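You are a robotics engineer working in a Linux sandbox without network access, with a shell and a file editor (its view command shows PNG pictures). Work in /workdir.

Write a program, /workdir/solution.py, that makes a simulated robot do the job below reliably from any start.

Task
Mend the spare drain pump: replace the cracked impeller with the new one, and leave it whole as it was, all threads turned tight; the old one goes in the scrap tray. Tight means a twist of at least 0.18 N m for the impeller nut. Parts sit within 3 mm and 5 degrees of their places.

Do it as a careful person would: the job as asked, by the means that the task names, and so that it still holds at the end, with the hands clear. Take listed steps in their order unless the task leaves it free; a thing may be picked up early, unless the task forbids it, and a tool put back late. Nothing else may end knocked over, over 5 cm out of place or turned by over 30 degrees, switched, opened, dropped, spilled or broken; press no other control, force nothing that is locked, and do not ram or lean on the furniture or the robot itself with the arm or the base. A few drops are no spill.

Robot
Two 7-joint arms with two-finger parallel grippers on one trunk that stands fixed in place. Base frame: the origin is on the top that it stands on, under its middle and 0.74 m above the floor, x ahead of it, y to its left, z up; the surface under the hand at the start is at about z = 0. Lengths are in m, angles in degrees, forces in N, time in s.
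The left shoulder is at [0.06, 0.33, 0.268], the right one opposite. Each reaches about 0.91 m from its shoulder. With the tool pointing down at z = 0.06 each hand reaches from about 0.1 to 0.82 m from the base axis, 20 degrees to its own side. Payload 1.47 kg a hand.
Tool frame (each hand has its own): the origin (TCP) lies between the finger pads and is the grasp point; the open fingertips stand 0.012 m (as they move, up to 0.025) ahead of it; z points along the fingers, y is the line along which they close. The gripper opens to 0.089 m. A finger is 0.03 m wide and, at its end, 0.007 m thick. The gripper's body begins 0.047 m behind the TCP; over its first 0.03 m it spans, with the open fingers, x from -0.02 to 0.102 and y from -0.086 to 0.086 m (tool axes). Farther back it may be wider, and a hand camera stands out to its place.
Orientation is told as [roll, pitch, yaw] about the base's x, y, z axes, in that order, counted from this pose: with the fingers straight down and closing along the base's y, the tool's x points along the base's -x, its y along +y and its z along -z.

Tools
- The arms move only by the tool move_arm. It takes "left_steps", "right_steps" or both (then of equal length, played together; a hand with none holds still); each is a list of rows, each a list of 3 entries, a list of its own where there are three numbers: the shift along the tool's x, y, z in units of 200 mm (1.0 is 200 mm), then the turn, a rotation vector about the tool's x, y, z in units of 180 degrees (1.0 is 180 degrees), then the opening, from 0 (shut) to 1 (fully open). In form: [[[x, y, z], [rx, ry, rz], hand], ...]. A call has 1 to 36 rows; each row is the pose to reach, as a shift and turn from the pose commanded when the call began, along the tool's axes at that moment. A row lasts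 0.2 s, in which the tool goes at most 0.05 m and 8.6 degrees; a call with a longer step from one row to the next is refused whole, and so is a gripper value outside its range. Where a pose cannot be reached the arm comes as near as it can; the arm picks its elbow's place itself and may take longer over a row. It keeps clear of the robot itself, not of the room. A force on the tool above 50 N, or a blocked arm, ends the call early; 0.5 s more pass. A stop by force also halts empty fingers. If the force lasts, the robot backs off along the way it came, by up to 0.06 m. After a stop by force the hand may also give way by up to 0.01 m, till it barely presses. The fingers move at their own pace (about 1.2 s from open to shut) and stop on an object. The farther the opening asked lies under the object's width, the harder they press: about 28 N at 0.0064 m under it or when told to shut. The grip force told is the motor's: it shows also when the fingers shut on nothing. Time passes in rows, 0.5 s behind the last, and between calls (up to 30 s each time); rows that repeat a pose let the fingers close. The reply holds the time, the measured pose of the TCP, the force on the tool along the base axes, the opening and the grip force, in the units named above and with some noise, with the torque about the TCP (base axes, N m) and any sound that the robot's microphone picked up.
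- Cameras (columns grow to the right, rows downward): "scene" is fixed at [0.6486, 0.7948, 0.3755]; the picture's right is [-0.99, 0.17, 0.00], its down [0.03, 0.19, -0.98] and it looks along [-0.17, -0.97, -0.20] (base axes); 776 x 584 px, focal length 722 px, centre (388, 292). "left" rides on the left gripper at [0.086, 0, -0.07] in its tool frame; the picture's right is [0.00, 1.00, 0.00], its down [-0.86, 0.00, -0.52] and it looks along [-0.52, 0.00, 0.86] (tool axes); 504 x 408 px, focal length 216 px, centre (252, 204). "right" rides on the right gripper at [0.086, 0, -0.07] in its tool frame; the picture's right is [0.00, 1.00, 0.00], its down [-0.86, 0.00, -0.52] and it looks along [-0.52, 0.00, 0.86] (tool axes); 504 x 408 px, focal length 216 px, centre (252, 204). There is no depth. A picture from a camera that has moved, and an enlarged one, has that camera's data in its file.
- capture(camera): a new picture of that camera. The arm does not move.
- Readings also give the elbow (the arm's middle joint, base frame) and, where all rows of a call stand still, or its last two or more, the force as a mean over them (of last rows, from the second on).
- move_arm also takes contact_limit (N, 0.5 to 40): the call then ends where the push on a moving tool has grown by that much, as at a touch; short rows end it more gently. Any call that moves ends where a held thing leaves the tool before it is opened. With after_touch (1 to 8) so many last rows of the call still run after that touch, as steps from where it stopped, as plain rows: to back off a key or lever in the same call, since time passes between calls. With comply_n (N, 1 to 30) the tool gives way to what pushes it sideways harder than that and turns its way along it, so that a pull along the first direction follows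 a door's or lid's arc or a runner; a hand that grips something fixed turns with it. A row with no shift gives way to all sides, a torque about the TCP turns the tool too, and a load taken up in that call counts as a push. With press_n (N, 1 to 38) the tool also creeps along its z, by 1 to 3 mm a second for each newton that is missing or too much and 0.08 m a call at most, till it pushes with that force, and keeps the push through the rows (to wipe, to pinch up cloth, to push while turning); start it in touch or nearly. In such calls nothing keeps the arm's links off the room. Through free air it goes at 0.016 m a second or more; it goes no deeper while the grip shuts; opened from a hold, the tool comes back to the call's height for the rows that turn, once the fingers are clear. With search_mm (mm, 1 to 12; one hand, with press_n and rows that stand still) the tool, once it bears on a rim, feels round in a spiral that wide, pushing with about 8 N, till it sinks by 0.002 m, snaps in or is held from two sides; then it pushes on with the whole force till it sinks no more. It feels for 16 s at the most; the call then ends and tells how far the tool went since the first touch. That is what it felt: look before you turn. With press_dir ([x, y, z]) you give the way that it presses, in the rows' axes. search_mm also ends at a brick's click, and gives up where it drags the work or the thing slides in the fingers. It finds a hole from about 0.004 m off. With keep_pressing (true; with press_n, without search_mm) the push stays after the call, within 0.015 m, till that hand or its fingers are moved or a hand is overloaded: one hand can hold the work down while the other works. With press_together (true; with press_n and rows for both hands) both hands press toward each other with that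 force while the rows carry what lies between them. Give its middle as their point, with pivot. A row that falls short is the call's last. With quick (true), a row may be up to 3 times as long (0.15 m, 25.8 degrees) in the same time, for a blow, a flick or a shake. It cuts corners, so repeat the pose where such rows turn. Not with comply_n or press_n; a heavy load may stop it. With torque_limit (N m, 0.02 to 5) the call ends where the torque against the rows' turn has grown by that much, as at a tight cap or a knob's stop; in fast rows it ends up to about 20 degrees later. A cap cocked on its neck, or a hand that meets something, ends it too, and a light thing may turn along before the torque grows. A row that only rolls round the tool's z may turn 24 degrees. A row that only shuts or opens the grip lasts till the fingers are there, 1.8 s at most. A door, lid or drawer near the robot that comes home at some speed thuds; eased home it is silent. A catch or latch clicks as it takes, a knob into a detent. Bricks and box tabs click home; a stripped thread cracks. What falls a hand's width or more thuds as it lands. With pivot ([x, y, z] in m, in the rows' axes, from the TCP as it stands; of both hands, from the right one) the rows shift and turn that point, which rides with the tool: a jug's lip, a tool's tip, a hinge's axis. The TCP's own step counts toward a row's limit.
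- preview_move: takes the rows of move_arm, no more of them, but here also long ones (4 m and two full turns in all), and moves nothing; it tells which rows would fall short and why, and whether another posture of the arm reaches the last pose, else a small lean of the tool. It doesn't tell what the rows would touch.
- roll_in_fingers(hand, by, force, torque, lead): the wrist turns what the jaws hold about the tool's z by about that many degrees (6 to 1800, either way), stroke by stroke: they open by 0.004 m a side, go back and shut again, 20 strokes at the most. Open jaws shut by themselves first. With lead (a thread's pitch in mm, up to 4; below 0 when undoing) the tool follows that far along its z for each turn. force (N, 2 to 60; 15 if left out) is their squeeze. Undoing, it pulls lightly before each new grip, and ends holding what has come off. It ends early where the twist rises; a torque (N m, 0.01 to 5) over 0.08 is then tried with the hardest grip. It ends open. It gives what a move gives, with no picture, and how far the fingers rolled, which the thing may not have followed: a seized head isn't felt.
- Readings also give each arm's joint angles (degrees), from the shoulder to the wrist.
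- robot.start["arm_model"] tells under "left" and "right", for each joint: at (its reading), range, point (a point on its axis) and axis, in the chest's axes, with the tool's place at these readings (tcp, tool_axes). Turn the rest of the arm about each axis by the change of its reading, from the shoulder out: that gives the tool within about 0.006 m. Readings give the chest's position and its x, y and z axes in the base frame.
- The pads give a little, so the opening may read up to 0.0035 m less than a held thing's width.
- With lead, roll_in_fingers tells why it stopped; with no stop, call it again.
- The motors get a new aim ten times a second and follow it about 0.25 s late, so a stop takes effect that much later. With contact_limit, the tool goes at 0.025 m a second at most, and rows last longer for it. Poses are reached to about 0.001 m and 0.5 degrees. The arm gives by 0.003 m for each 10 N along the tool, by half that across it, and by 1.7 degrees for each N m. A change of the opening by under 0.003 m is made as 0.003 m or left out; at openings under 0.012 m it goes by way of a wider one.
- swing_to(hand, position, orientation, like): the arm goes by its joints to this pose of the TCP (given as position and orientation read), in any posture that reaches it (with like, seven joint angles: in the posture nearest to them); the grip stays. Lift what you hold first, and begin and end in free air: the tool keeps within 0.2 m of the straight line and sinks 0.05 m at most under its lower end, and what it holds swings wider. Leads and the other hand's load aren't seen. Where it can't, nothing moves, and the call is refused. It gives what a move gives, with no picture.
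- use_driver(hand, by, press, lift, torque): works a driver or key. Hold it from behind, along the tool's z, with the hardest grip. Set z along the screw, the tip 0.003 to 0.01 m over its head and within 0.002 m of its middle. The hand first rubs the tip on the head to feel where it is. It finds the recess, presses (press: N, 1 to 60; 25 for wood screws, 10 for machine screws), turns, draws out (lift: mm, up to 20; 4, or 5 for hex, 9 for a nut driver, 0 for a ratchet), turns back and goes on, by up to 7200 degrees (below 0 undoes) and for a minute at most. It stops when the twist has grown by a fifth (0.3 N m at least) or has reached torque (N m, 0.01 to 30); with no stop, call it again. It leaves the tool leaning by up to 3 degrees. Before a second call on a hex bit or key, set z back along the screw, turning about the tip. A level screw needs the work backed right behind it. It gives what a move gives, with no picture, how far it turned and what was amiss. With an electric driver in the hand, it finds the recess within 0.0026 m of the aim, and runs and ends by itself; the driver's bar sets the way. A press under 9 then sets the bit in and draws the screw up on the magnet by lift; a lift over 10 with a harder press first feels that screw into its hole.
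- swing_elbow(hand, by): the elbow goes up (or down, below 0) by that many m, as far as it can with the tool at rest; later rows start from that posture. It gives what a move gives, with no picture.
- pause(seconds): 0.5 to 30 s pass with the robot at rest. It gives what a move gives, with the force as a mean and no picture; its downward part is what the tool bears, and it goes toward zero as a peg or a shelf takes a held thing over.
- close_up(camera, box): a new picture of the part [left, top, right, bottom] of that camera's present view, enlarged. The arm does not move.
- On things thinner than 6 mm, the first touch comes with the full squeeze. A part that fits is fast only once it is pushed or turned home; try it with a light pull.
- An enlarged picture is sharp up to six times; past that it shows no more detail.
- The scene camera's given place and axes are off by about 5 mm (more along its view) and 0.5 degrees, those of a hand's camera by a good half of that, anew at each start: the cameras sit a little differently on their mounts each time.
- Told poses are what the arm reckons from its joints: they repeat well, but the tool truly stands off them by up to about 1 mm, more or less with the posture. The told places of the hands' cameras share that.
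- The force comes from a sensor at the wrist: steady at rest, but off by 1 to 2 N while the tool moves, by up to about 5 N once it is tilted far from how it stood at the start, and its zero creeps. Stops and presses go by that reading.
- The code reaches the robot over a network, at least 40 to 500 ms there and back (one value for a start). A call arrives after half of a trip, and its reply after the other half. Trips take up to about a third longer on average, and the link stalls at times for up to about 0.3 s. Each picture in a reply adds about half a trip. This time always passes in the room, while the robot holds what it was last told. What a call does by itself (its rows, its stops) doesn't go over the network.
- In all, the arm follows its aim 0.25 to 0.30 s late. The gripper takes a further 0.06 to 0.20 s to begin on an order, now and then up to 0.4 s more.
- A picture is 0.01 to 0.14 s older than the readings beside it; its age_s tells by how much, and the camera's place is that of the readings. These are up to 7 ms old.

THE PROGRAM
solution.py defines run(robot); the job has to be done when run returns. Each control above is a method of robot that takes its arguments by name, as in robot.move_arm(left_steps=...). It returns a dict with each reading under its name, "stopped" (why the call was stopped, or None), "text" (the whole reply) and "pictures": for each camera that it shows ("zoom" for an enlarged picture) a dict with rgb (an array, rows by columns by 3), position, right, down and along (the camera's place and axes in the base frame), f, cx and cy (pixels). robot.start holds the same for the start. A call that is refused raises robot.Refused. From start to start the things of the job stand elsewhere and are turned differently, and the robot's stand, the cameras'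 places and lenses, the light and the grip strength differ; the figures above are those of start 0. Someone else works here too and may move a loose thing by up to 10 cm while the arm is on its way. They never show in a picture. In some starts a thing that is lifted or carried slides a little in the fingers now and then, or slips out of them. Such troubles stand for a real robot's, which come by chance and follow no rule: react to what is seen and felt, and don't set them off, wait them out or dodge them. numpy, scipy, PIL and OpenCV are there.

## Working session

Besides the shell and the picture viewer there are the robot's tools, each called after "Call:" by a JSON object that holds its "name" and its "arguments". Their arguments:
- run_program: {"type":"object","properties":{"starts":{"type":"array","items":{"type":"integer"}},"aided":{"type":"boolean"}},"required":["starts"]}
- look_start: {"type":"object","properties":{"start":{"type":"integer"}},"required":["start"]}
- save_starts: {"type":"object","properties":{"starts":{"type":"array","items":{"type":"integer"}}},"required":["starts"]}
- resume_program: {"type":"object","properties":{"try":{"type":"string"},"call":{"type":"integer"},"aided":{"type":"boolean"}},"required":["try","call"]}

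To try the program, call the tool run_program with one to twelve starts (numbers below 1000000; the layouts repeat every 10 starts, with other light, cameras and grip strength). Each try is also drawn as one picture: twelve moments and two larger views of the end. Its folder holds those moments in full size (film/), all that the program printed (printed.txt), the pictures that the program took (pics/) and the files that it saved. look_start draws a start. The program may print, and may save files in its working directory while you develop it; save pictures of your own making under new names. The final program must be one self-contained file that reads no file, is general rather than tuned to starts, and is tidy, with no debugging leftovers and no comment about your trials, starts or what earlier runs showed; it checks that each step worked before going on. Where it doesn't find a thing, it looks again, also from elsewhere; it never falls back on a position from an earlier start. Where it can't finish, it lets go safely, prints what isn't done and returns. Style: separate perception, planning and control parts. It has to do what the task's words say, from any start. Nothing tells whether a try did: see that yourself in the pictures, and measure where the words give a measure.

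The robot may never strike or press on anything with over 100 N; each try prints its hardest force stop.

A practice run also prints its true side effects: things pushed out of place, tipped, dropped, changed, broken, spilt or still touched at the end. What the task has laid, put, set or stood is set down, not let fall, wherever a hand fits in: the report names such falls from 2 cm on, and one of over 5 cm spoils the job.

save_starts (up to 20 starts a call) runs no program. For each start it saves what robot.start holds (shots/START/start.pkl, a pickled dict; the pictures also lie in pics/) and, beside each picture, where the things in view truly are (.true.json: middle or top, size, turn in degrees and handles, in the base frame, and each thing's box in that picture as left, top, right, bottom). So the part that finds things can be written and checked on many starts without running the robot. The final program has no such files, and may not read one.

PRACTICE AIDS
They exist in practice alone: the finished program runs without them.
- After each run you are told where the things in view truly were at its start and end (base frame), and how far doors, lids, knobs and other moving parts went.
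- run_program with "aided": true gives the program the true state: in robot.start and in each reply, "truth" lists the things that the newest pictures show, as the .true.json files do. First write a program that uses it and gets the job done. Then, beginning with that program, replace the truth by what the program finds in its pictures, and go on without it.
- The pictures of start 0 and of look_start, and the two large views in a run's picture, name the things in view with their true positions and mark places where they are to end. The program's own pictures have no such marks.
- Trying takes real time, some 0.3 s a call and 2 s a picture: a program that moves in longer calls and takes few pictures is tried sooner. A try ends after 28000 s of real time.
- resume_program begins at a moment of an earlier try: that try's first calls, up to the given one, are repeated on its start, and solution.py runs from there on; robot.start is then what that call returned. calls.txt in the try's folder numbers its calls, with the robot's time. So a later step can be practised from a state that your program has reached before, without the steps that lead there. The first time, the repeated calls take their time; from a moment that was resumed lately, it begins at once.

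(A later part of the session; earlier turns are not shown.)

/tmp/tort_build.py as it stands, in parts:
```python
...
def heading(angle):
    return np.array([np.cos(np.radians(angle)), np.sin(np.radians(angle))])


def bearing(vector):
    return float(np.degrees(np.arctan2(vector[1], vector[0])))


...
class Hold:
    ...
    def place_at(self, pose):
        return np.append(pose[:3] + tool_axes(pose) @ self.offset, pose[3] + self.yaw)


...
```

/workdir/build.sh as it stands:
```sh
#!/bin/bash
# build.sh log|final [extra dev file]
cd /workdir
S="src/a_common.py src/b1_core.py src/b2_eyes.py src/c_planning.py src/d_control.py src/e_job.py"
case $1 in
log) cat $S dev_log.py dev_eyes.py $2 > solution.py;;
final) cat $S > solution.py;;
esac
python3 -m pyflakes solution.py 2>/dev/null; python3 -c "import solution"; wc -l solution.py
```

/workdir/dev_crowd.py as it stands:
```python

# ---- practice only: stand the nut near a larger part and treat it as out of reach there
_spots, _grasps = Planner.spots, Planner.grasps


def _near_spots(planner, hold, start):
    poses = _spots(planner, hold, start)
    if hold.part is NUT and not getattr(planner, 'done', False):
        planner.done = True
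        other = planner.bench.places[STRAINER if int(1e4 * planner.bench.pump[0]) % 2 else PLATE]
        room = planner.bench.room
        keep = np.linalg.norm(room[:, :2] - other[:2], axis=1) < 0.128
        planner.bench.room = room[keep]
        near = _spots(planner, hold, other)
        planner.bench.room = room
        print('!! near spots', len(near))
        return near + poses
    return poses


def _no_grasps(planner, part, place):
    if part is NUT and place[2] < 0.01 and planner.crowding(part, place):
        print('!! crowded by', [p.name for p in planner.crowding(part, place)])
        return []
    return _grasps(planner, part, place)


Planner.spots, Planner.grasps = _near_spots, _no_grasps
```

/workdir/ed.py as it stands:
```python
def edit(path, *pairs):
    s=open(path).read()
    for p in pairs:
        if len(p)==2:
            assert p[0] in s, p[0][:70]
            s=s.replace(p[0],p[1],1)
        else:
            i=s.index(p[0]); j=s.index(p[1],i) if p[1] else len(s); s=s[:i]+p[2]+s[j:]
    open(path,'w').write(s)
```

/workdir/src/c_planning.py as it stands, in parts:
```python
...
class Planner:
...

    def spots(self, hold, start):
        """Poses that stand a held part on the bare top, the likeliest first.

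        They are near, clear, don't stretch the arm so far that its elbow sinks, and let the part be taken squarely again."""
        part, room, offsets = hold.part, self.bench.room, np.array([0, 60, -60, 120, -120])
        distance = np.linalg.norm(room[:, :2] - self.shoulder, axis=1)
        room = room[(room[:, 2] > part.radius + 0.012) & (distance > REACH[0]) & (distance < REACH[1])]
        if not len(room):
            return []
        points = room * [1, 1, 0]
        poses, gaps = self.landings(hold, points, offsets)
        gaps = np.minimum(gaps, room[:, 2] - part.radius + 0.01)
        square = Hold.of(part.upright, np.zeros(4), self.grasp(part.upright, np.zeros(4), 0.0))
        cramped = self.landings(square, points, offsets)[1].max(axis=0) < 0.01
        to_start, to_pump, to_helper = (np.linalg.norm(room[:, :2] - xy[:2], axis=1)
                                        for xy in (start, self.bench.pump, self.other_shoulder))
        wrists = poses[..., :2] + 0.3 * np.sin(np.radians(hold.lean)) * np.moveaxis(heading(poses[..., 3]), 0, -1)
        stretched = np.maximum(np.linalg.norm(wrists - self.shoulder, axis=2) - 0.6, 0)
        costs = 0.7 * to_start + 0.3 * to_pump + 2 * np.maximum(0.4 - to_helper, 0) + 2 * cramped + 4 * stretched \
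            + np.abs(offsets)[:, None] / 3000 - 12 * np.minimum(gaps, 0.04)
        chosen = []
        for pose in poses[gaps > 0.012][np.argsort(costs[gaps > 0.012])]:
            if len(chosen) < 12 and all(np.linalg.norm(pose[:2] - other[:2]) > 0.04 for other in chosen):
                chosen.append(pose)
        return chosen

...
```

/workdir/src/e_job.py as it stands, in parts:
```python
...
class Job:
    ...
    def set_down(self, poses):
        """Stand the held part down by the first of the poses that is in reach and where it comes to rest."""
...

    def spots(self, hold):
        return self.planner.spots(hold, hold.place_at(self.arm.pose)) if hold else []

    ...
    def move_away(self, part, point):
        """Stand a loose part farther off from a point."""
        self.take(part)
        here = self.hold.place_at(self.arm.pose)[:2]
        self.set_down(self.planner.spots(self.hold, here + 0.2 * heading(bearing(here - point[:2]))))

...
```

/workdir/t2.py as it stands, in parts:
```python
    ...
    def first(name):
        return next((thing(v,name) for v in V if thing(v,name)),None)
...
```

```bash
cd /workdir; cat src/b2_eyes.py
```

```text
# ======================================================================================
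# Perception: the things of the job
# ======================================================================================

def vane_edges():
    rows, winding = [], 2300.0      # degrees for each m of radius
    for radius, side in product(np.linspace(0.018, 0.036, 5), (-1, 1)):
        angle = 90 + winding * (radius - 0.0384)
        course = angle + np.degrees(np.arctan(radius * np.radians(winding)))
        rows.append([*(radius * heading(angle) + side * 0.0014 * heading(course + 90)), 0.015, *heading(course), 0.0])
    return np.vstack([turned(np.array(rows), angle) for angle in range(0, 360, 60)])


def column_points(place, radius, height):
    return place[:3] + np.vstack([ring(radius, z, 12)[:, :3] for z in (0, height)])


def leaflet_sheet(margin, count=12):
    """Points round the leaflet's slanting sheet, so far outside its edges."""
    depth, length, height = LEAFLET_SIZE
    foot, top = np.array([depth / 2, 0, 0]), np.array([-0.054, 0, height])
    slope = np.linalg.norm(top - foot)
    return (foot + top) / 2 + oblong(slope + 2 * margin, length + 2 * margin, 0, count)[:, :2] @ [(top - foot) / slope, [0, 1, 0]]


def mean_colours(views, points):
    colours = np.array([view.colours(points) for view in views])
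    return np.nansum(colours, axis=0) / np.maximum(np.isfinite(colours).sum(axis=0), 1e-9)


def paleness(views, points):
    return np.clip(mean_colours(views, points) @ PALE, 3.8, 5.2)


def yellow_spots(view, middle, span, cell, count):
    """The places round the middle at which something as small as the nut is yellower than what shows round it."""
    def yellowness(points):
        return np.clip(np.nan_to_num(view.colours(points) @ YELLOW), 0.15, 0.5)

    points = np.vstack([ring(radius, 0.011, 12)[:, :3] for radius in (0.004, 0.010, 0.02, 0.025)])
    return sweep(points, np.repeat([1.0, -1.0], 24) / 24, yellowness, middle, span, cell, [0.0], count)


def bright_lines(views, grid):
    """For each point of a grid, how clearly it lies on or beside a thin, bright line (0 to 1)."""
    total = count = 0.0
    for view in views:
        light = view.colours(grid)[..., 2].astype(np.float32)
        lines = cv2.morphologyEx(np.nan_to_num(light, nan=9.0), cv2.MORPH_TOPHAT, np.ones((5, 5)))
        total = total + cv2.GaussianBlur(cv2.dilate(np.minimum(lines / 0.25, 1) * np.isfinite(light), np.ones((3, 3))), (0, 0), 0.8)
        count = count + np.isfinite(light)
    return total / np.maximum(count, min(len(views), 3))


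def best_bearing(views, middle, distance, hue):
    """The bearing from the middle at which the colour has most of a hue, and how much that is."""
    angles = np.arange(0.0, 360.0, 1.5)
    amounts = mean_colours(views, middle[:3] + distance * np.column_stack([*heading(angles), 0 * angles])) @ hue
    amounts = uniform_filter1d(amounts, 11, mode="wrap")
    return angles[amounts.argmax()], amounts.max()


RED, YELLOW, BLUE, PALE = np.array([[1.0, -0.8, 0.0], [-1.0, 1.0, 0.0], [-1.0, -1.0, 0.0], [-1.5, -2.5, 1.0]])
SHADE_FREE = np.array([[4.0, 4.0, 1.0], [4.0, -4.0, 0.0]]).T     # two measures of a colour that shadows hardly change

TAB = shifted(oblong(0.0105, 0.0204, 0.0052, 5, 0.001), 0.0598)
HUB_HOLE = oblong(0.0084, 0.0124, 0.0243, 7, 0.0008)
IMPELLER_OUTLINE = Outline([ring(0.040, 0.004), ring(0.0129, 0.0237, 30), vane_edges(), HUB_HOLE], [(0.0129, 0, 0.0237)])
DISC_OUTLINE = Outline([ring(0.040, 0.024), ring(0.040, 0.020, 30), HUB_HOLE], [(0.040, 0.020, 0.024)])
OUTLINES = {
    STRAINER: Outline([ring(0.0702, 0.0311, 72), ring(0.0192, 0.0477, 36), ring(0.0201, 0.0328, 24)], [(0.020, 0.031, 0.0477)]),
    PLATE: Outline([ring(0.0576, 0.005, 60), ring(0.0177, 0.0252, 36), ring(0.0215, 0.0251, 24)], [(0.022, 0, 0.025)]),
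    NUT: Outline([ring(0.0033, 0.0151, 24), ring(0.0121, 0.0151, 30), ring(0.0128, 0.014, 30)]),
    OLD_IMPELLER: IMPELLER_OUTLINE,
    NEW_IMPELLER: IMPELLER_OUTLINE,
    UPTURNED_STRAINER: Outline([ring(0.0702, 0.048, 60), ring(0.0665, 0.048, 60), ring(0.0702, 0.017, 36)], [(0.0702, 0.017, 0.048)]),
    UPTURNED_PLATE: Outline([ring(0.0576, 0.025, 60), ring(0.0177, 0.025, 48), ring(0.0576, 0.020, 36)], [(0.0576, 0.020, 0.025)]),
    UPTURNED_NUT: Outline([ring(0.0033, 0.015, 24), ring(0.008, 0.015, 30), ring(0.0126, 0.0105, 30), ring(0.0126, 0.001, 24)],
                          [(0.0126, 0.001, 0.0105)]),
    LYING_NUT: Outline([ring(0.0033, 0, 12), ring(0.008, 0, 24), ring(0.013, 0.0042, 36), ring(0.013, 0.0146, 36),
                        ring(0.0033, 0.015, 12), flank(0.013, 0.005, 0.014)],
                       [(0.008, 0, 0.0042), (0.013, 0.0042, 0.0146)], turn("y", -90), [0.0095, 0, 0.013]),
    UPTURNED_OLD: DISC_OUTLINE,
    UPTURNED_NEW: DISC_OUTLINE}
SEATED_OUTLINES = {
    STRAINER: OUTLINES[STRAINER],
    PLATE: Outline([OUTLINES[PLATE].curve, TAB, shifted(OUTLINES[NUT].curve[:54], 0, 0, NUT.seat - PLATE.seat)], OUTLINES[PLATE].bodies)}
BOARD_OUTLINE = Outline([oblong(*BOARD_SIZE, 16)], [(0.07, 0.02, 0.17)])
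TRAY_OUTLINE = Outline([oblong(*np.subtract(TRAY_SIZE, [wall, wall, 0]), 14, 0.012) for wall in (0.0, 0.005)])
BENCH_MIDDLE, BENCH_SPAN = np.array([0.34, 0.0, 0.0]), (0.46, 0.6)
MOUNT_SPREAD = np.array([0.003, 0.003, 0.003, 0.005, 0.005, 0.005])
LOOSE = np.array([0.003, 0.003, 0.005, 3.0, 3.0, 3.0])
LEVEL = [(0.0, 0.0)]
LEANING = [tuple(tilt * heading(angle)) for tilt, step in ((13, 60), (26, 30)) for angle in range(0, 360, step)]
LIKELY, CERTAIN = 0.5, 0.65
ROUGH = np.array([0.005, 0.005, 0.002, 4.0])


def has_colour_of(part, place, views):
    """In the shade, where the light comes off the top, all colours turn warmer."""
    radius, z = (0.0115, 0.006) if part.upright is NUT else (0.65 * part.radius, (part.height if part.fallen else part.boss) / 2)
    inside = place[:3] + ring(radius, z, 36)[:, :3] @ stance(place).T
    if part is LYING_NUT:
        inside = 0.75 * OUTLINES[part].at(place)[0] + 0.25 * (place[:3] + UP * part.radius)
    colours = np.concatenate([view.colours(inside) for view in views])
    if np.isnan(colours).all():
        return False
    red, yellow, light = np.nanmedian(colours, axis=0)
    shade = max(4.2 - light, 0.0)
    is_grey = max(abs(red), abs(yellow)) < 0.28 + 0.25 * shade
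    return {STRAINER: is_grey and light < 5.25,
            PLATE: is_grey,
            NUT: np.nanpercentile(colours @ YELLOW, 30 if part is LYING_NUT else 85) > 0.31,
            OLD_IMPELLER: red - yellow / 2 > 0.06 + 0.03 * shade,
            NEW_IMPELLER: red - yellow / 2 < 0.08 + 0.05 * shade and yellow > 0.0}[part.upright]


def tab_bearing(place, view):
    """The way that the inlet plate's red tab points, if all of it shows."""
    angles = np.arange(0.0, 360.0, 0.5)
    redness = view.colours(place[:3] + ring(0.0612, 0.0026, len(angles))[:, :3] @ stance(place).T) @ RED
    middle = angles[uniform_filter1d(np.nan_to_num(redness), 38, mode="wrap").argmax()]
    offsets = wrap(angles - middle)
    near = np.abs(offsets) < 20
    tab = offsets[near & (redness > max(0.2, 0.5 * np.nanmedian(np.append(redness[np.abs(offsets) < 6], 0))))]
    if len(tab) < 30 or len(tab) > 64 or np.isnan(redness[(offsets > tab.min() - 2) & (offsets < tab.max() + 2)]).any():
        return None
    return place[3] + wrap(middle + tab.mean())


class Eyes:
    """Finds the things in the hand cameras' pictures, and notes them on the bench."""

    def __init__(self, bench):
        self.bench = bench
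        self.mounts = {side: np.zeros(6) for side in ("left", "right")}
        self.sightings = []

    def view(self, picture, side, frame, opening):
        return View(picture, side, frame, opening, self.mounts[side])

    # ---- the workplace

    def survey(self, views):
        """Find what the job needs; false if some of it does not show."""
        bench = self.bench
        bench.pump = self.find_pump(views)
        if bench.pump is None:
            return False
        bench.leaflet = self.find_leaflet(views)
        for view in views:
            self.hide_furniture(view)
        bench.tray = best_of(self.trays(views, BENCH_MIDDLE, BENCH_SPAN), 0.25)
        outline = OUTLINES[NEW_IMPELLER]
        votes = [outline.vote(views, place, ROUGH, 0.005)
                 for place in outline.candidates(views, BENCH_MIDDLE, BENCH_SPAN, 0.003, np.arange(0.0, 60.0, 10.0), 6)]
        impeller = best_of([vote for vote in votes if has_colour_of(NEW_IMPELLER, vote[1], views)], 0.5)
        if bench.tray is None or impeller is None:
            return False
        bench.places[NEW_IMPELLER] = impeller * [1, 1, 0, 1]
        bench.room = self.find_room(views)
        return True

    def find_pump(self, views):
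        """The strainer gives its axis, and the blue outlet the way that it faces."""
        outline, votes = OUTLINES[STRAINER], []
        for place in outline.candidates(views, BENCH_MIDDLE + UP * STRAINER.seat, BENCH_SPAN, 0.005, [0.0], 4):
            support, place = outline.vote(views, place, ROUGH, 0.008)
            angle, blueness = best_bearing(views, [*place[:2], OUTLET[2]], OUTLET[0], BLUE)
            votes.append((support * (blueness > 0.04), np.array([*place[:2], 0.0, angle - OUTLET[1]])))
        pump = best_of(votes, 0.4)
        if pump is not None:
            turns = [BOARD_OUTLINE.vote(views, pump + [0, 0, 0, angle], ROUGH, 0.006) for angle in (-10, -5, 0, 5, 10, 15)]
            pump[3] = best_of(turns, -1.0)[3]
        return pump

    def find_leaflet(self, views):
        """Its paper is paler than what shows round it."""
        border = np.vstack([leaflet_sheet(-0.008), leaflet_sheet(0.012)])
        weights = np.repeat([2.0, -2.0], len(border) // 2) / len(border)
        return best_of(sweep(border, weights, partial(paleness, views), BENCH_MIDDLE, BENCH_SPAN,
                             0.007, np.arange(0.0, 360.0, 3.0), 1), 0.2)

    def hide_pump(self, view):
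        pump = self.bench.pump
        view.hide(column_points(pump, 0.075, 0.176))
        view.hide(np.vstack([column_points(np.append(xy, 0.11), 0.017, OUTLET[2] - 0.11) for xy in (pump[:2], self.bench.outlet())]))

    def hide_furniture(self, view, margin=0.008):
        self.hide_pump(view)
        if self.bench.leaflet is not None:
            view.hide(self.bench.leaflet[:3] + leaflet_sheet(margin, 30) @ turn("z", self.bench.leaflet[3]).T)

    @staticmethod
    def trays(views, middle, span):
        """Where the tray may stand: its rim is a thin, bright line."""
        rings = [oblong(0.128 + margin, 0.148 + margin, TRAY_SIZE[2], 14, 0.004)[:, :3] for margin in (0, 0.03, -0.06)]
        weights = np.repeat([1.0, -0.5, -0.5], len(rings[0])) / len(rings[0])
        return sweep(np.vstack(rings), weights, partial(bright_lines, views), middle, span, 0.0025, np.arange(0.0, 180.0, 2.5), 4)

    def find_tray(self, view):
        """See, from above its known place, where the tray stands by now."""
        self.hide_furniture(view)
        guesses = [self.bench.tray] + [place for score, place in self.trays([view], self.bench.tray, 0.12) if score > 0.2]
        self.bench.tray = best_of([TRAY_OUTLINE.vote([view], guess, ROUGH * [1, 1, 0, 1], 0.003) for guess in guesses], -1.0)

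    def find_room(self, views):
        """The bare top is what looks like the top round the tray and the new impeller, and what lies under the impeller."""
        cell = 0.005
        axes = [BENCH_MIDDLE[k] + np.arange(-BENCH_SPAN[k], BENCH_SPAN[k], cell) for k in (0, 1)]
        grid = np.stack(np.meshgrid(*axes, [0.0], indexing="ij"), axis=-1)[:, :, 0]
        known = np.vstack([self.bench.tray[:3] + ring(0.12, 0)[:, :3], self.bench.places[NEW_IMPELLER][:3] + ring(0.06, 0)[:, :3]])
        votes = np.zeros(grid.shape[:2])
        for side in self.mounts:
            own = [view for view in views if view.side == side]
            usual = np.nanmedian(np.vstack([view.colours(known) for view in own] + [[0.05, 0.04, 4.6]]) @ SHADE_FREE, axis=0)
            for view in own:
                unlike = np.abs(view.colours(grid) @ SHADE_FREE - usual).max(axis=2)
                votes += 1.0 * (unlike < 0.5) - 0.7 * (unlike > 0.5)
        votes[np.linalg.norm(grid - self.bench.places[NEW_IMPELLER][:3], axis=2) < NEW_IMPELLER.radius + 0.025] = 1
        for place, size in ((self.bench.tray, TRAY_SIZE), (self.bench.pump, BOARD_SIZE)):
            votes[is_within(grid, place, size)] = 0
        bare = cv2.medianBlur((votes > 0).astype(np.uint8), 3)
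        room = cell * cv2.distanceTransform(np.pad(bare, 1), cv2.DIST_L2, 5)[1:-1, 1:-1]
        return np.dstack([grid[..., :2], room])[::3, ::3].reshape(-1, 3)

    # ---- the parts

    def sight_pump(self, part, views):
        """From views all round a seated part, work out the pump's axis and where the camera truly stands."""
        pump, outline, side = self.bench.pump, SEATED_OUTLINES[part], views[0].side
        place = self.bench.seat(part)
        if part is PLATE:
            place[3] = best_bearing(views, place + [0, 0, 0.005, 0], 0.06, RED)[0]
        sightings = list(self.sightings)
        for view in views:
            fit = best_of(self.fits_near(part, view, place, 0.02, (0, -0.005, 0.005, -0.01, 0.01)), 0.38)
            if fit is not None:
                fit = outline.fit(view, np.append(fit[:3], self.facing(part, fit, view)), LOOSE[:4], 0.002)
                sightings.append((part, view, outline.match(fit, view, 2.0)))
        if len(sightings) < len(self.sightings) + 3:
            raise Trouble(f"the {part.name} can't be made out on the pump")

        def misses(steps, scale):
            mount, shift = steps[:6] * MOUNT_SPREAD, steps[6:] * [0.01, 0.01, 3.0, 0.01, 0.01]
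            places = {part: place + [*shift[:2], 0, shift[2] * (part is PLATE)]}
            other = np.array([*pump[:2] + shift[3:], STRAINER.seat, pump[3]])
            return np.concatenate([SEATED_OUTLINES[seen].misses(places.get(seen, other), view, match, mount) / scale
                                   for seen, view, match in sightings])

        steps, weights = np.zeros(11), np.concatenate([match[3] for _, _, match in sightings])
        for scale in (30.0, 8.0, 3.0, 1.5):
            steps = solve(partial(misses, scale=scale), steps, weights)
        self.sightings, self.mounts[side] = sightings, steps[:6] * MOUNT_SPREAD
        pump += [*0.01 * steps[6:8], 0, (wrap(place[3] - pump[3]) + 3.0 * steps[8]) * (part is PLATE)]
        self.bench.places.update({inner: self.bench.seat(inner) for inner, at in self.bench.places.items() if self.bench.in_pump(at)})

    def settle(self, part, view, start):
        """(support, place with its tilts) for a part near a start. It must have its colour, and can't be sunk in the top or the pump."""
        outline = OUTLINES[part]
        place = outline.fit(view, start, LOOSE * [1, 1, 1, 2, 0, 0] if part is LYING_NUT else LOOSE, part.radius / 15)
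        slack = 0.003 + 0.025 * np.linalg.norm(place[:3] - view.position)
        if not self.bench.in_pump(place):
            sunk = place[2] - np.radians(tilt_of(place)) * part.radius / (3 if part.fallen else 1) < -slack
        elif part.upright is NUT:
            sunk = place[2] < NUT.seat - 0.003 and np.linalg.norm(place[:2] - self.bench.pump[:2]) < 0.016
        else:
            sunk = place[2] < part.upright.seat - slack
        return outline.support(place, view) * (not sunk and has_colour_of(part, place, [view])), place

    def fits_near(self, part, view, guess, span, rises, turns=90.0, tilts=LEVEL):
        """The fits of a part within span of a guess, and at one of the rises above it."""
        outline, fits = OUTLINES[part], []
        yaws = guess[3] + (np.zeros(1) if part.period == 360 else np.arange(-turns, turns, 4.0 if tilts is LEVEL else 10.0))
        cell = max(part.radius / 50, 0.0005, 1.2 * view.pixel_size(guess))
        for rise in rises[::3] if part is LYING_NUT else rises:
            middle = guess[:3] + UP * rise
            if part is LYING_NUT:
                starts = [place + [0, 0, 0, yaw, 0, 0] for yaw in range(0, 360, 12)
                          for place in outline.cast(np.append(middle, yaw), view).candidates([view], middle, span, cell, [0.0], 2, LEVEL)]
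            else:
                starts = outline.candidates([view], middle, span, cell, yaws, 2, tilts)
            fits += [self.settle(part, view, start) for start in starts]
            if best_of(fits, CERTAIN) is not None:
                break
        return fits

    def leaning_fits(self, part, view, guess, fits):
        """Try a part at all tilts, then nudge the best fit about while that betters it."""
        fits = fits + self.fits_near(part, view, guess, 0.018, (0.008, 0.018, 0.028, -0.002), tilts=LEANING)
        for _ in range(3):
            best = best_of(fits, 0.3)
            if best is not None:
                sight = best[:3] - view.position
                fits += [self.settle(part, view, best + [*share * sight, 0, *np.multiply(tilt, 0.5)])
                         for share in (0, -0.03, 0.03) for tilt in LEVEL + LEANING[:6]]
        return fits

    def suspects(self, part, view):
        """Where in a whole view a part may lie, in the pump or round it; the likeliest first."""
        def votes(middle, span, count):
            if part is NUT:
                return [(3 * score, place) for score, place in yellow_spots(view, middle, span, 0.004, count) if score > 0.03]
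            found = []
            for way in part.ways:
                yaws = np.zeros(1) if way.period == 360 or way.fallen else np.arange(0.0, 60.0, 10.0)
                for place in OUTLINES[way].candidates([view], middle, span, 0.003, yaws, count, LEVEL):
                    support, place = OUTLINES[way].vote([view], place, np.append(ROUGH, [5.0, 5.0]), 0.007)
                    if support > 0.25 and has_colour_of(way, place, [view]):
                        found.append((support, place))
            return found

        found = [vote for level in (part.seat, CASING_TOP + 0.004) for vote in votes(self.bench.pump[:3] + UP * level, 0.07, 1)]
        self.hide_furniture(view, -0.03)
        for other, place in self.bench.places.items() if part is not NUT else ():
            view.hide(column_points(place, other.radius, other.height / 2))
        found += votes(BENCH_MIDDLE + UP * 0.003, BENCH_SPAN, 12)
        places = []
        for _, place in sorted(found, key=lambda vote: -vote[0]):
            if all(np.linalg.norm(place[:3] - other[:3]) > 0.012 for other in places):
                places.append(place[:4])
        return places

    def measure(self, ways, view, guess):
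        """From a close-up of a part near a guess: (support, (the way in which it stands, its exact place))."""
        if guess[2] < 0.1:
            self.hide_pump(view)
        fits = {way: self.fits_near(way, view, guess, 0.018, (0, 0.006, -0.006, 0.012, 0.018, 0.025, -0.012)) for way in ways}
        if best_of(sum(fits.values(), []), CERTAIN) is None:
            fits.update({way: self.leaning_fits(way, view, guess, fits[way]) for way in ways if way is not LYING_NUT})
        votes = [(support - 0.003 * max(tilt_of(place) - 3, 0), way, place) for way in ways for support, place in fits[way]]
        support, part, place = max(votes, key=lambda vote: vote[0], default=(0.0, ways[0], guess))
        sight, level = place[:3] - view.position, self.bench.level_under(part, place)
        if abs(place[2] - level) < (0.035 if part is LYING_NUT else 0.023) * np.linalg.norm(sight) and tilt_of(place) < 4.0:
            place = np.append(place[:3] + sight * (level - place[2]) / sight[2], place[3])
            place = OUTLINES[part].fit(view, place, ROUGH * [1, 1, 0, 1], 0.001)
        return support, (part, np.array([*place[:3], self.facing(part, place, view), *place[4:]]))

    def in_hand(self, hold, view):
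        """How the part sits in the fingers now; it may have slid along them, and swung between them."""
        position, axes = view.frame
        part, yaw = hold.part, bearing(axes[:, 1]) - 90
        guess = np.append(position + axes @ hold.offset, yaw + hold.yaw)
        place = best_of(self.fits_near(part, view, guess, 0.006, (0, -0.004, -0.008, -0.012), 20.0), 0.38)
        if place is None or np.linalg.norm(place[:3] - guess[:3]) > 0.016:
            return None
        lean = lean_against(place, axes)
        if abs(lean - hold.lean) < 3.0:
            lean, place = hold.lean, OUTLINES[part].fit(view, place[:4], LOOSE[:4], 0.001)
        offset = axes.T @ (place[:3] - position) * [1, 0, 1]
        if abs(offset[0] - hold.offset[0]) < 0.002:
            offset[0] = (offset[0] + hold.offset[0]) / 2
        return Hold(part, offset, self.facing(part, place, view) - yaw, lean)

    @staticmethod
    def facing(part, place, view):
        angle = tab_bearing(place, view) if part is PLATE else None
        return place[3] if angle is None else angle


def best_of(votes, least):
    """What has the most support, if that is enough."""
    support, choice = max(votes, key=lambda vote: vote[0], default=(0.0, None))
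    return choice if support > least else None
```

```bash
cd /workdir; cat > /tmp/e.py <<'EOF'
from ed import edit
edit('src/c_planning.py',
 ('''    def spots(self, hold, start):
        """Poses that stand a held part on the bare top, the likeliest first.

        They are near, clear, don't stretch the arm so far that its elbow sinks, and let the part be taken squarely again."""''',
  '''    def spots(self, hold, start, shunned=None):
        """Poses that stand a held part on the bare top, the likeliest first; well away from the shunned point, if there is one.

        They are near, clear, don't stretch the arm so far that its elbow sinks, and let the part be taken squarely again."""'''),
 ('''            + np.abs(offsets)[:, None] / 3000 - 12 * np.minimum(gaps, 0.04)
''','''            + np.abs(offsets)[:, None] / 3000 - 12 * np.minimum(gaps, 0.04)
        if shunned is not None:
            costs += 30 * np.maximum(part.radius + 0.11 - np.linalg.norm(room[:, :2] - shunned[:2], axis=1), 0)
'''))
edit('src/e_job.py',
 ('''        here = self.hold.place_at(self.arm.pose)[:2]
        self.set_down(self.planner.spots(self.hold, here + 0.2 * heading(bearing(here - point[:2]))))''',
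  '''        self.set_down(self.spots(self.hold, point))'''),
 ('''    def spots(self, hold):
        return self.planner.spots(hold, hold.place_at(self.arm.pose)) if hold else []''',
  '''    def spots(self, hold, shunned=None):
        return self.planner.spots(hold, hold.place_at(self.arm.pose), shunned) if hold else []'''))
edit('dev_crowd.py',
 ('def _near_spots(planner, hold, start):\n    poses = _spots(planner, hold, start)', 'def _near_spots(planner, hold, start, shunned=None):\n    poses = _spots(planner, hold, start, shunned)'))
EOF
PYTHONPATH=. python3 /tmp/e.py && ./build.sh log dev_crowd.py
```

```text
2085 solution.py
```

Call:
{"name": "run_program", "arguments": {"starts": [170,171,174,177,198,123,162,165,166,169], "aided": false}}

```text
start 170: the program ran to its end; ended at 468 s after 257 calls; force stops 0; side effects: none; picture: runs/066_start170/film.png
truly, at the start (base frame, m): new impeller middle [0.531, 0.046, 0.012], turned -113.0 degrees; inlet plate middle [0.424, -0.13, 0.155], turned 90.0 degrees; pump strainer middle [0.42, -0.13, 0.168], turned 90.0 degrees; scrap tray inside top [0.374, 0.104, 0.004], turned 99.0 degrees; scrap tray middle [0.374, 0.104, 0.014], turned 99.0 degrees; drain pump leaflet middle [0.177, 0.009, 0.133], turned 90.0 degrees
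truly, at the end (base frame, m): new impeller middle [0.42, -0.13, 0.137], turned -90.0 degrees; inlet plate middle [0.424, -0.13, 0.155], turned 90.0 degrees; pump strainer middle [0.42, -0.13, 0.168], turned 90.0 degrees; cracked impeller middle [0.373, 0.104, 0.016], turned 113.0 degrees; scrap tray inside top [0.374, 0.104, 0.004], turned 99.0 degrees; drain pump leaflet middle [0.177, 0.009, 0.133], turned 90.0 degrees; small green t-shirt middle [0.374, 0.634, 0.002], its own corners (two of the hem, then the upper outer ends) [[0.624, 0.497, 0.002], [0.584, 0.828, 0.002], [0.229, 0.871, 0.003], [0.291, 0.37, 0.003]], the middle of its top edge [0.173, 0.609, 0.002], 100% lying open
nut_off 99 !! near spots 6
fit_nut 145 !! crowded by ['inlet plate']
move_away 164 Trouble: no fitting pose is in reach.
fit_strainer 233 Trouble: the strainer slipped from the fingers.
withdraw 257 The pump is mended.

start 171: the program ran to its end; ended at 678 s after 301 calls; force stops 0; side effects: none; picture: runs/066_start171/film.png
truly, at the start (base frame, m): new impeller middle [0.05, -0.121, 0.012], turned -70.0 degrees; pump strainer middle [0.13, 0.08, 0.168], turned -90.0 degrees; scrap tray inside top [0.23, -0.119, 0.004], turned -82.0 degrees; drain pump leaflet middle [0.452, -0.12, 0.133], turned -97.0 degrees; scrap tray middle [0.23, -0.119, 0.014], turned -82.0 degrees
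truly, at the end (base frame, m): new impeller middle [0.13, 0.081, 0.137], turned -90.0 degrees; inlet plate middle [0.126, 0.08, 0.155], turned -89.0 degrees; impeller nut middle [0.13, 0.08, 0.157], turned 93.0 degrees; pump strainer middle [0.13, 0.08, 0.168], turned -94.0 degrees; cracked impeller middle [0.23, -0.119, 0.016], turned -54.0 degrees; scrap tray inside top [0.23, -0.119, 0.004], turned -82.0 degrees
nut_off 104 !! near spots 4
fit_nut 167 !! crowded by ['strainer']
move_away 186 Trouble: no fitting pose is in reach.
move_away 195 Trouble: the fingers missed the impeller nut.
move_away 197 !! crowded by ['strainer']
move_away 218 Trouble: no fitting pose is in reach.
withdraw 301 The pump is mended.

start 174: the program ran to its end; ended at 487 s after 262 calls; force stops 0; side effects: none; picture: runs/066_start174/film.png
truly, at the start (base frame, m): new impeller middle [0.003, -0.203, 0.012], turned 77.0 degrees; inlet plate middle [0.126, 0.03, 0.155], turned -90.0 degrees; pump strainer middle [0.13, 0.03, 0.168], turned -90.0 degrees; scrap tray inside top [0.205, -0.215, 0.004], turned -105.0 degrees; drain pump leaflet middle [0.433, -0.209, 0.133], turned -85.0 degrees
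truly, at the end (base frame, m): inlet plate middle [0.126, 0.029, 0.155], turned -90.0 degrees; impeller nut middle [0.13, 0.03, 0.157], turned 20.0 degrees; pump strainer middle [0.13, 0.03, 0.168], turned -91.0 degrees; cracked impeller middle [0.206, -0.215, 0.016], turned -87.0 degrees; scrap tray inside top [0.205, -0.215, 0.004], turned -105.0 degrees
nut_off 102 !! near spots 4
fit_nut 161 !! crowded by ['inlet plate']
move_away 180 Trouble: no fitting pose is in reach.
withdraw 262 The pump is mended.

start 177: the program ran to its end; ended at 525 s after 261 calls; force stops 0; side effects: none; picture: runs/066_start177/film.png
truly, at the start (base frame, m): new impeller middle [0.071, -0.195, 0.012], turned -12.0 degrees; pump strainer middle [0.13, 0.08, 0.168], turned -90.0 degrees; scrap tray inside top [0.205, -0.183, 0.004], turned -87.0 degrees; drain pump leaflet middle [0.438, -0.146, 0.133], turned -80.0 degrees; scrap tray middle [0.205, -0.183, 0.014], turned -87.0 degrees
truly, at the end (base frame, m): inlet plate middle [0.126, 0.08, 0.155], turned -89.0 degrees; impeller nut middle [0.13, 0.08, 0.157], turned 35.0 degrees; pump strainer middle [0.13, 0.08, 0.168], turned -90.0 degrees; cracked impeller middle [0.204, -0.183, 0.016], turned -59.0 degrees; scrap tray inside top [0.205, -0.183, 0.004], turned -87.0 degrees
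nut_off 103 !! near spots 2
fit_nut 159 !! crowded by ['strainer']
move_away 178 Trouble: no fitting pose is in reach.
withdraw 261 The pump is mended.

start 198: the program ran to its end; ended at 548 s after 257 calls; force stops 0; side effects: none; picture: runs/066_start198/film.png
truly, at the start (base frame, m): new impeller middle [0.08, -0.2, 0.012], turned -50.0 degrees; pump strainer middle [0.13, 0.03, 0.168], turned -90.0 degrees; scrap tray inside top [0.257, -0.187, 0.004], turned -121.0 degrees; drain pump leaflet middle [0.476, -0.176, 0.133], turned -93.0 degrees; scrap tray middle [0.257, -0.187, 0.014], turned -121.0 degrees
truly, at the end (base frame, m): new impeller middle [0.13, 0.03, 0.137], turned 90.0 degrees; inlet plate middle [0.125, 0.031, 0.155], turned -89.0 degrees; impeller nut middle [0.13, 0.03, 0.157], turned -89.0 degrees; pump strainer middle [0.13, 0.03, 0.168], turned -90.0 degrees; cracked impeller middle [0.256, -0.187, 0.016], turned -81.0 degrees; scrap tray inside top [0.257, -0.187, 0.004], turned -121.0 degrees
nut_off 104 !! near spots 2
fit_nut 153 !! crowded by ['inlet plate']
move_away 172 Trouble: no fitting pose is in reach.
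withdraw 257 The pump is mended.

start 123: the program ran to its end; ended at 662 s after 291 calls; force stops 0; side effects: none; picture: runs/066_start123/film.png
truly, at the start (base frame, m): new impeller middle [0.046, -0.228, 0.012], turned 91.0 degrees; pump strainer middle [0.13, 0.08, 0.168], turned -90.0 degrees; scrap tray inside top [0.201, -0.1, 0.004], turned -89.0 degrees; drain pump leaflet middle [0.438, -0.05, 0.133], turned -101.0 degrees; scrap tray middle [0.201, -0.1, 0.014], turned -89.0 degrees
truly, at the end (base frame, m): new impeller middle [0.13, 0.081, 0.137], turned 90.0 degrees; inlet plate middle [0.126, 0.081, 0.155], turned -89.0 degrees; impeller nut middle [0.13, 0.08, 0.157], turned 35.0 degrees; pump strainer middle [0.13, 0.08, 0.168], turned -86.0 degrees; cracked impeller middle [0.2, -0.102, 0.016], turned -57.0 degrees; scrap tray inside top [0.201, -0.1, 0.004], turned -89.0 degrees; scrap tray middle [0.201, -0.1, 0.014], turned -89.0 degrees
nut_off 104 !! near spots 5
fit_nut 188 !! crowded by ['strainer']
move_away 207 Trouble: no fitting pose is in reach.
withdraw 291 The pump is mended.

start 162: the program ran to its end; ended at 633 s after 287 calls; force stops 0; side effects: none; picture: runs/066_start162/film.png
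truly, at the start (base frame, m): new impeller middle [0.001, -0.127, 0.012], turned -135.0 degrees; pump strainer middle [0.13, 0.08, 0.168], turned -90.0 degrees; scrap tray inside top [0.175, -0.158, 0.004], turned -114.0 degrees; drain pump leaflet middle [0.452, -0.016, 0.133], turned -86.0 degrees; scrap tray middle [0.175, -0.158, 0.014], turned -114.0 degrees
truly, at the end (base frame, m): inlet plate middle [0.126, 0.081, 0.155], turned -89.0 degrees; impeller nut middle [0.13, 0.08, 0.157], turned 97.0 degrees; pump strainer middle [0.13, 0.08, 0.168], turned -92.0 degrees; cracked impeller middle [0.176, -0.158, 0.016], turned -61.0 degrees; scrap tray inside top [0.175, -0.158, 0.004], turned -114.0 degrees
nut_off 103 !! near spots 3
fit_nut 170 !! crowded by ['strainer']
move_away 189 Trouble: no fitting pose is in reach.
move_away 204 Trouble: the fingers missed the impeller nut.
withdraw 287 The pump is mended.

start 165: the program ran to its end; ended at 582 s after 291 calls; force stops 0; side effects: none; picture: runs/066_start165/film.png
truly, at the start (base frame, m): new impeller middle [0.0, -0.17, 0.012], turned 152.0 degrees; inlet plate middle [0.126, 0.08, 0.155], turned -90.0 degrees; pump strainer middle [0.13, 0.08, 0.168], turned -90.0 degrees; scrap tray inside top [0.192, -0.151, 0.004], turned -102.0 degrees; drain pump leaflet middle [0.424, -0.006, 0.133], turned -83.0 degrees
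truly, at the end (base frame, m): new impeller middle [0.13, 0.08, 0.137], turned -90.0 degrees; inlet plate middle [0.125, 0.08, 0.155], turned -91.0 degrees; impeller nut middle [0.13, 0.08, 0.157], turned 154.0 degrees; pump strainer middle [0.13, 0.08, 0.168], turned -98.0 degrees; cracked impeller middle [0.19, -0.149, 0.016], turned -60.0 degrees; scrap tray inside top [0.192, -0.151, 0.004], turned -102.0 degrees; drain pump leaflet middle [0.425, -0.011, 0.133], turned -83.0 degrees
nut_off 104 !! near spots 1
nut_off 108 Trouble: the impeller nut slipped from the fingers.
fit_nut 154 !! crowded by ['strainer']
move_away 191 Trouble: no fitting pose is in reach.
withdraw 291 The pump is mended.

start 166: the program ran to its end; ended at 511 s after 259 calls; force stops 0; side effects: none; picture: runs/066_start166/film.png
truly, at the start (base frame, m): new impeller middle [0.012, -0.179, 0.012], turned 174.0 degrees; pump strainer middle [0.13, 0.08, 0.168], turned -90.0 degrees; scrap tray inside top [0.178, -0.15, 0.004], turned -123.0 degrees; drain pump leaflet middle [0.436, -0.176, 0.133], turned -99.0 degrees; scrap tray middle [0.178, -0.15, 0.014], turned -123.0 degrees
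truly, at the end (base frame, m): inlet plate middle [0.125, 0.08, 0.155], turned -89.0 degrees; impeller nut middle [0.13, 0.08, 0.157], turned 34.0 degrees; pump strainer middle [0.13, 0.08, 0.168], turned -86.0 degrees; cracked impeller middle [0.176, -0.15, 0.016], turned -56.0 degrees; scrap tray inside top [0.178, -0.15, 0.004], turned -123.0 degrees
nut_off 104 !! near spots 5
fit_nut 156 !! crowded by ['inlet plate']
move_away 175 Trouble: no fitting pose is in reach.
withdraw 259 The pump is mended.

start 169: the program ran to its end; ended at 562 s after 274 calls; force stops 0; side effects: none; picture: runs/066_start169/film.png
truly, at the start (base frame, m): new impeller middle [0.002, -0.141, 0.012], turned 121.0 degrees; pump strainer middle [0.13, 0.08, 0.168], turned -90.0 degrees; scrap tray inside top [0.16, -0.189, 0.004], turned -97.0 degrees; drain pump leaflet middle [0.409, -0.08, 0.133], turned -98.0 degrees
truly, at the end (base frame, m): inlet plate middle [0.126, 0.08, 0.155], turned -89.0 degrees; impeller nut middle [0.13, 0.08, 0.157], turned -27.0 degrees; pump strainer middle [0.13, 0.08, 0.168], turned -86.0 degrees; cracked impeller middle [0.158, -0.189, 0.016], turned 26.0 degrees; scrap tray inside top [0.16, -0.189, 0.004], turned -97.0 degrees; drain pump leaflet middle [0.409, -0.08, 0.133], turned -98.0 degrees
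nut_off 102 !! near spots 4
fit_nut 163 !! crowded by ['inlet plate']
move_away 182 Trouble: no fitting pose is in reach.
move_away 192 Trouble: the impeller nut slipped from the fingers.
withdraw 274 The pump is mended.
```

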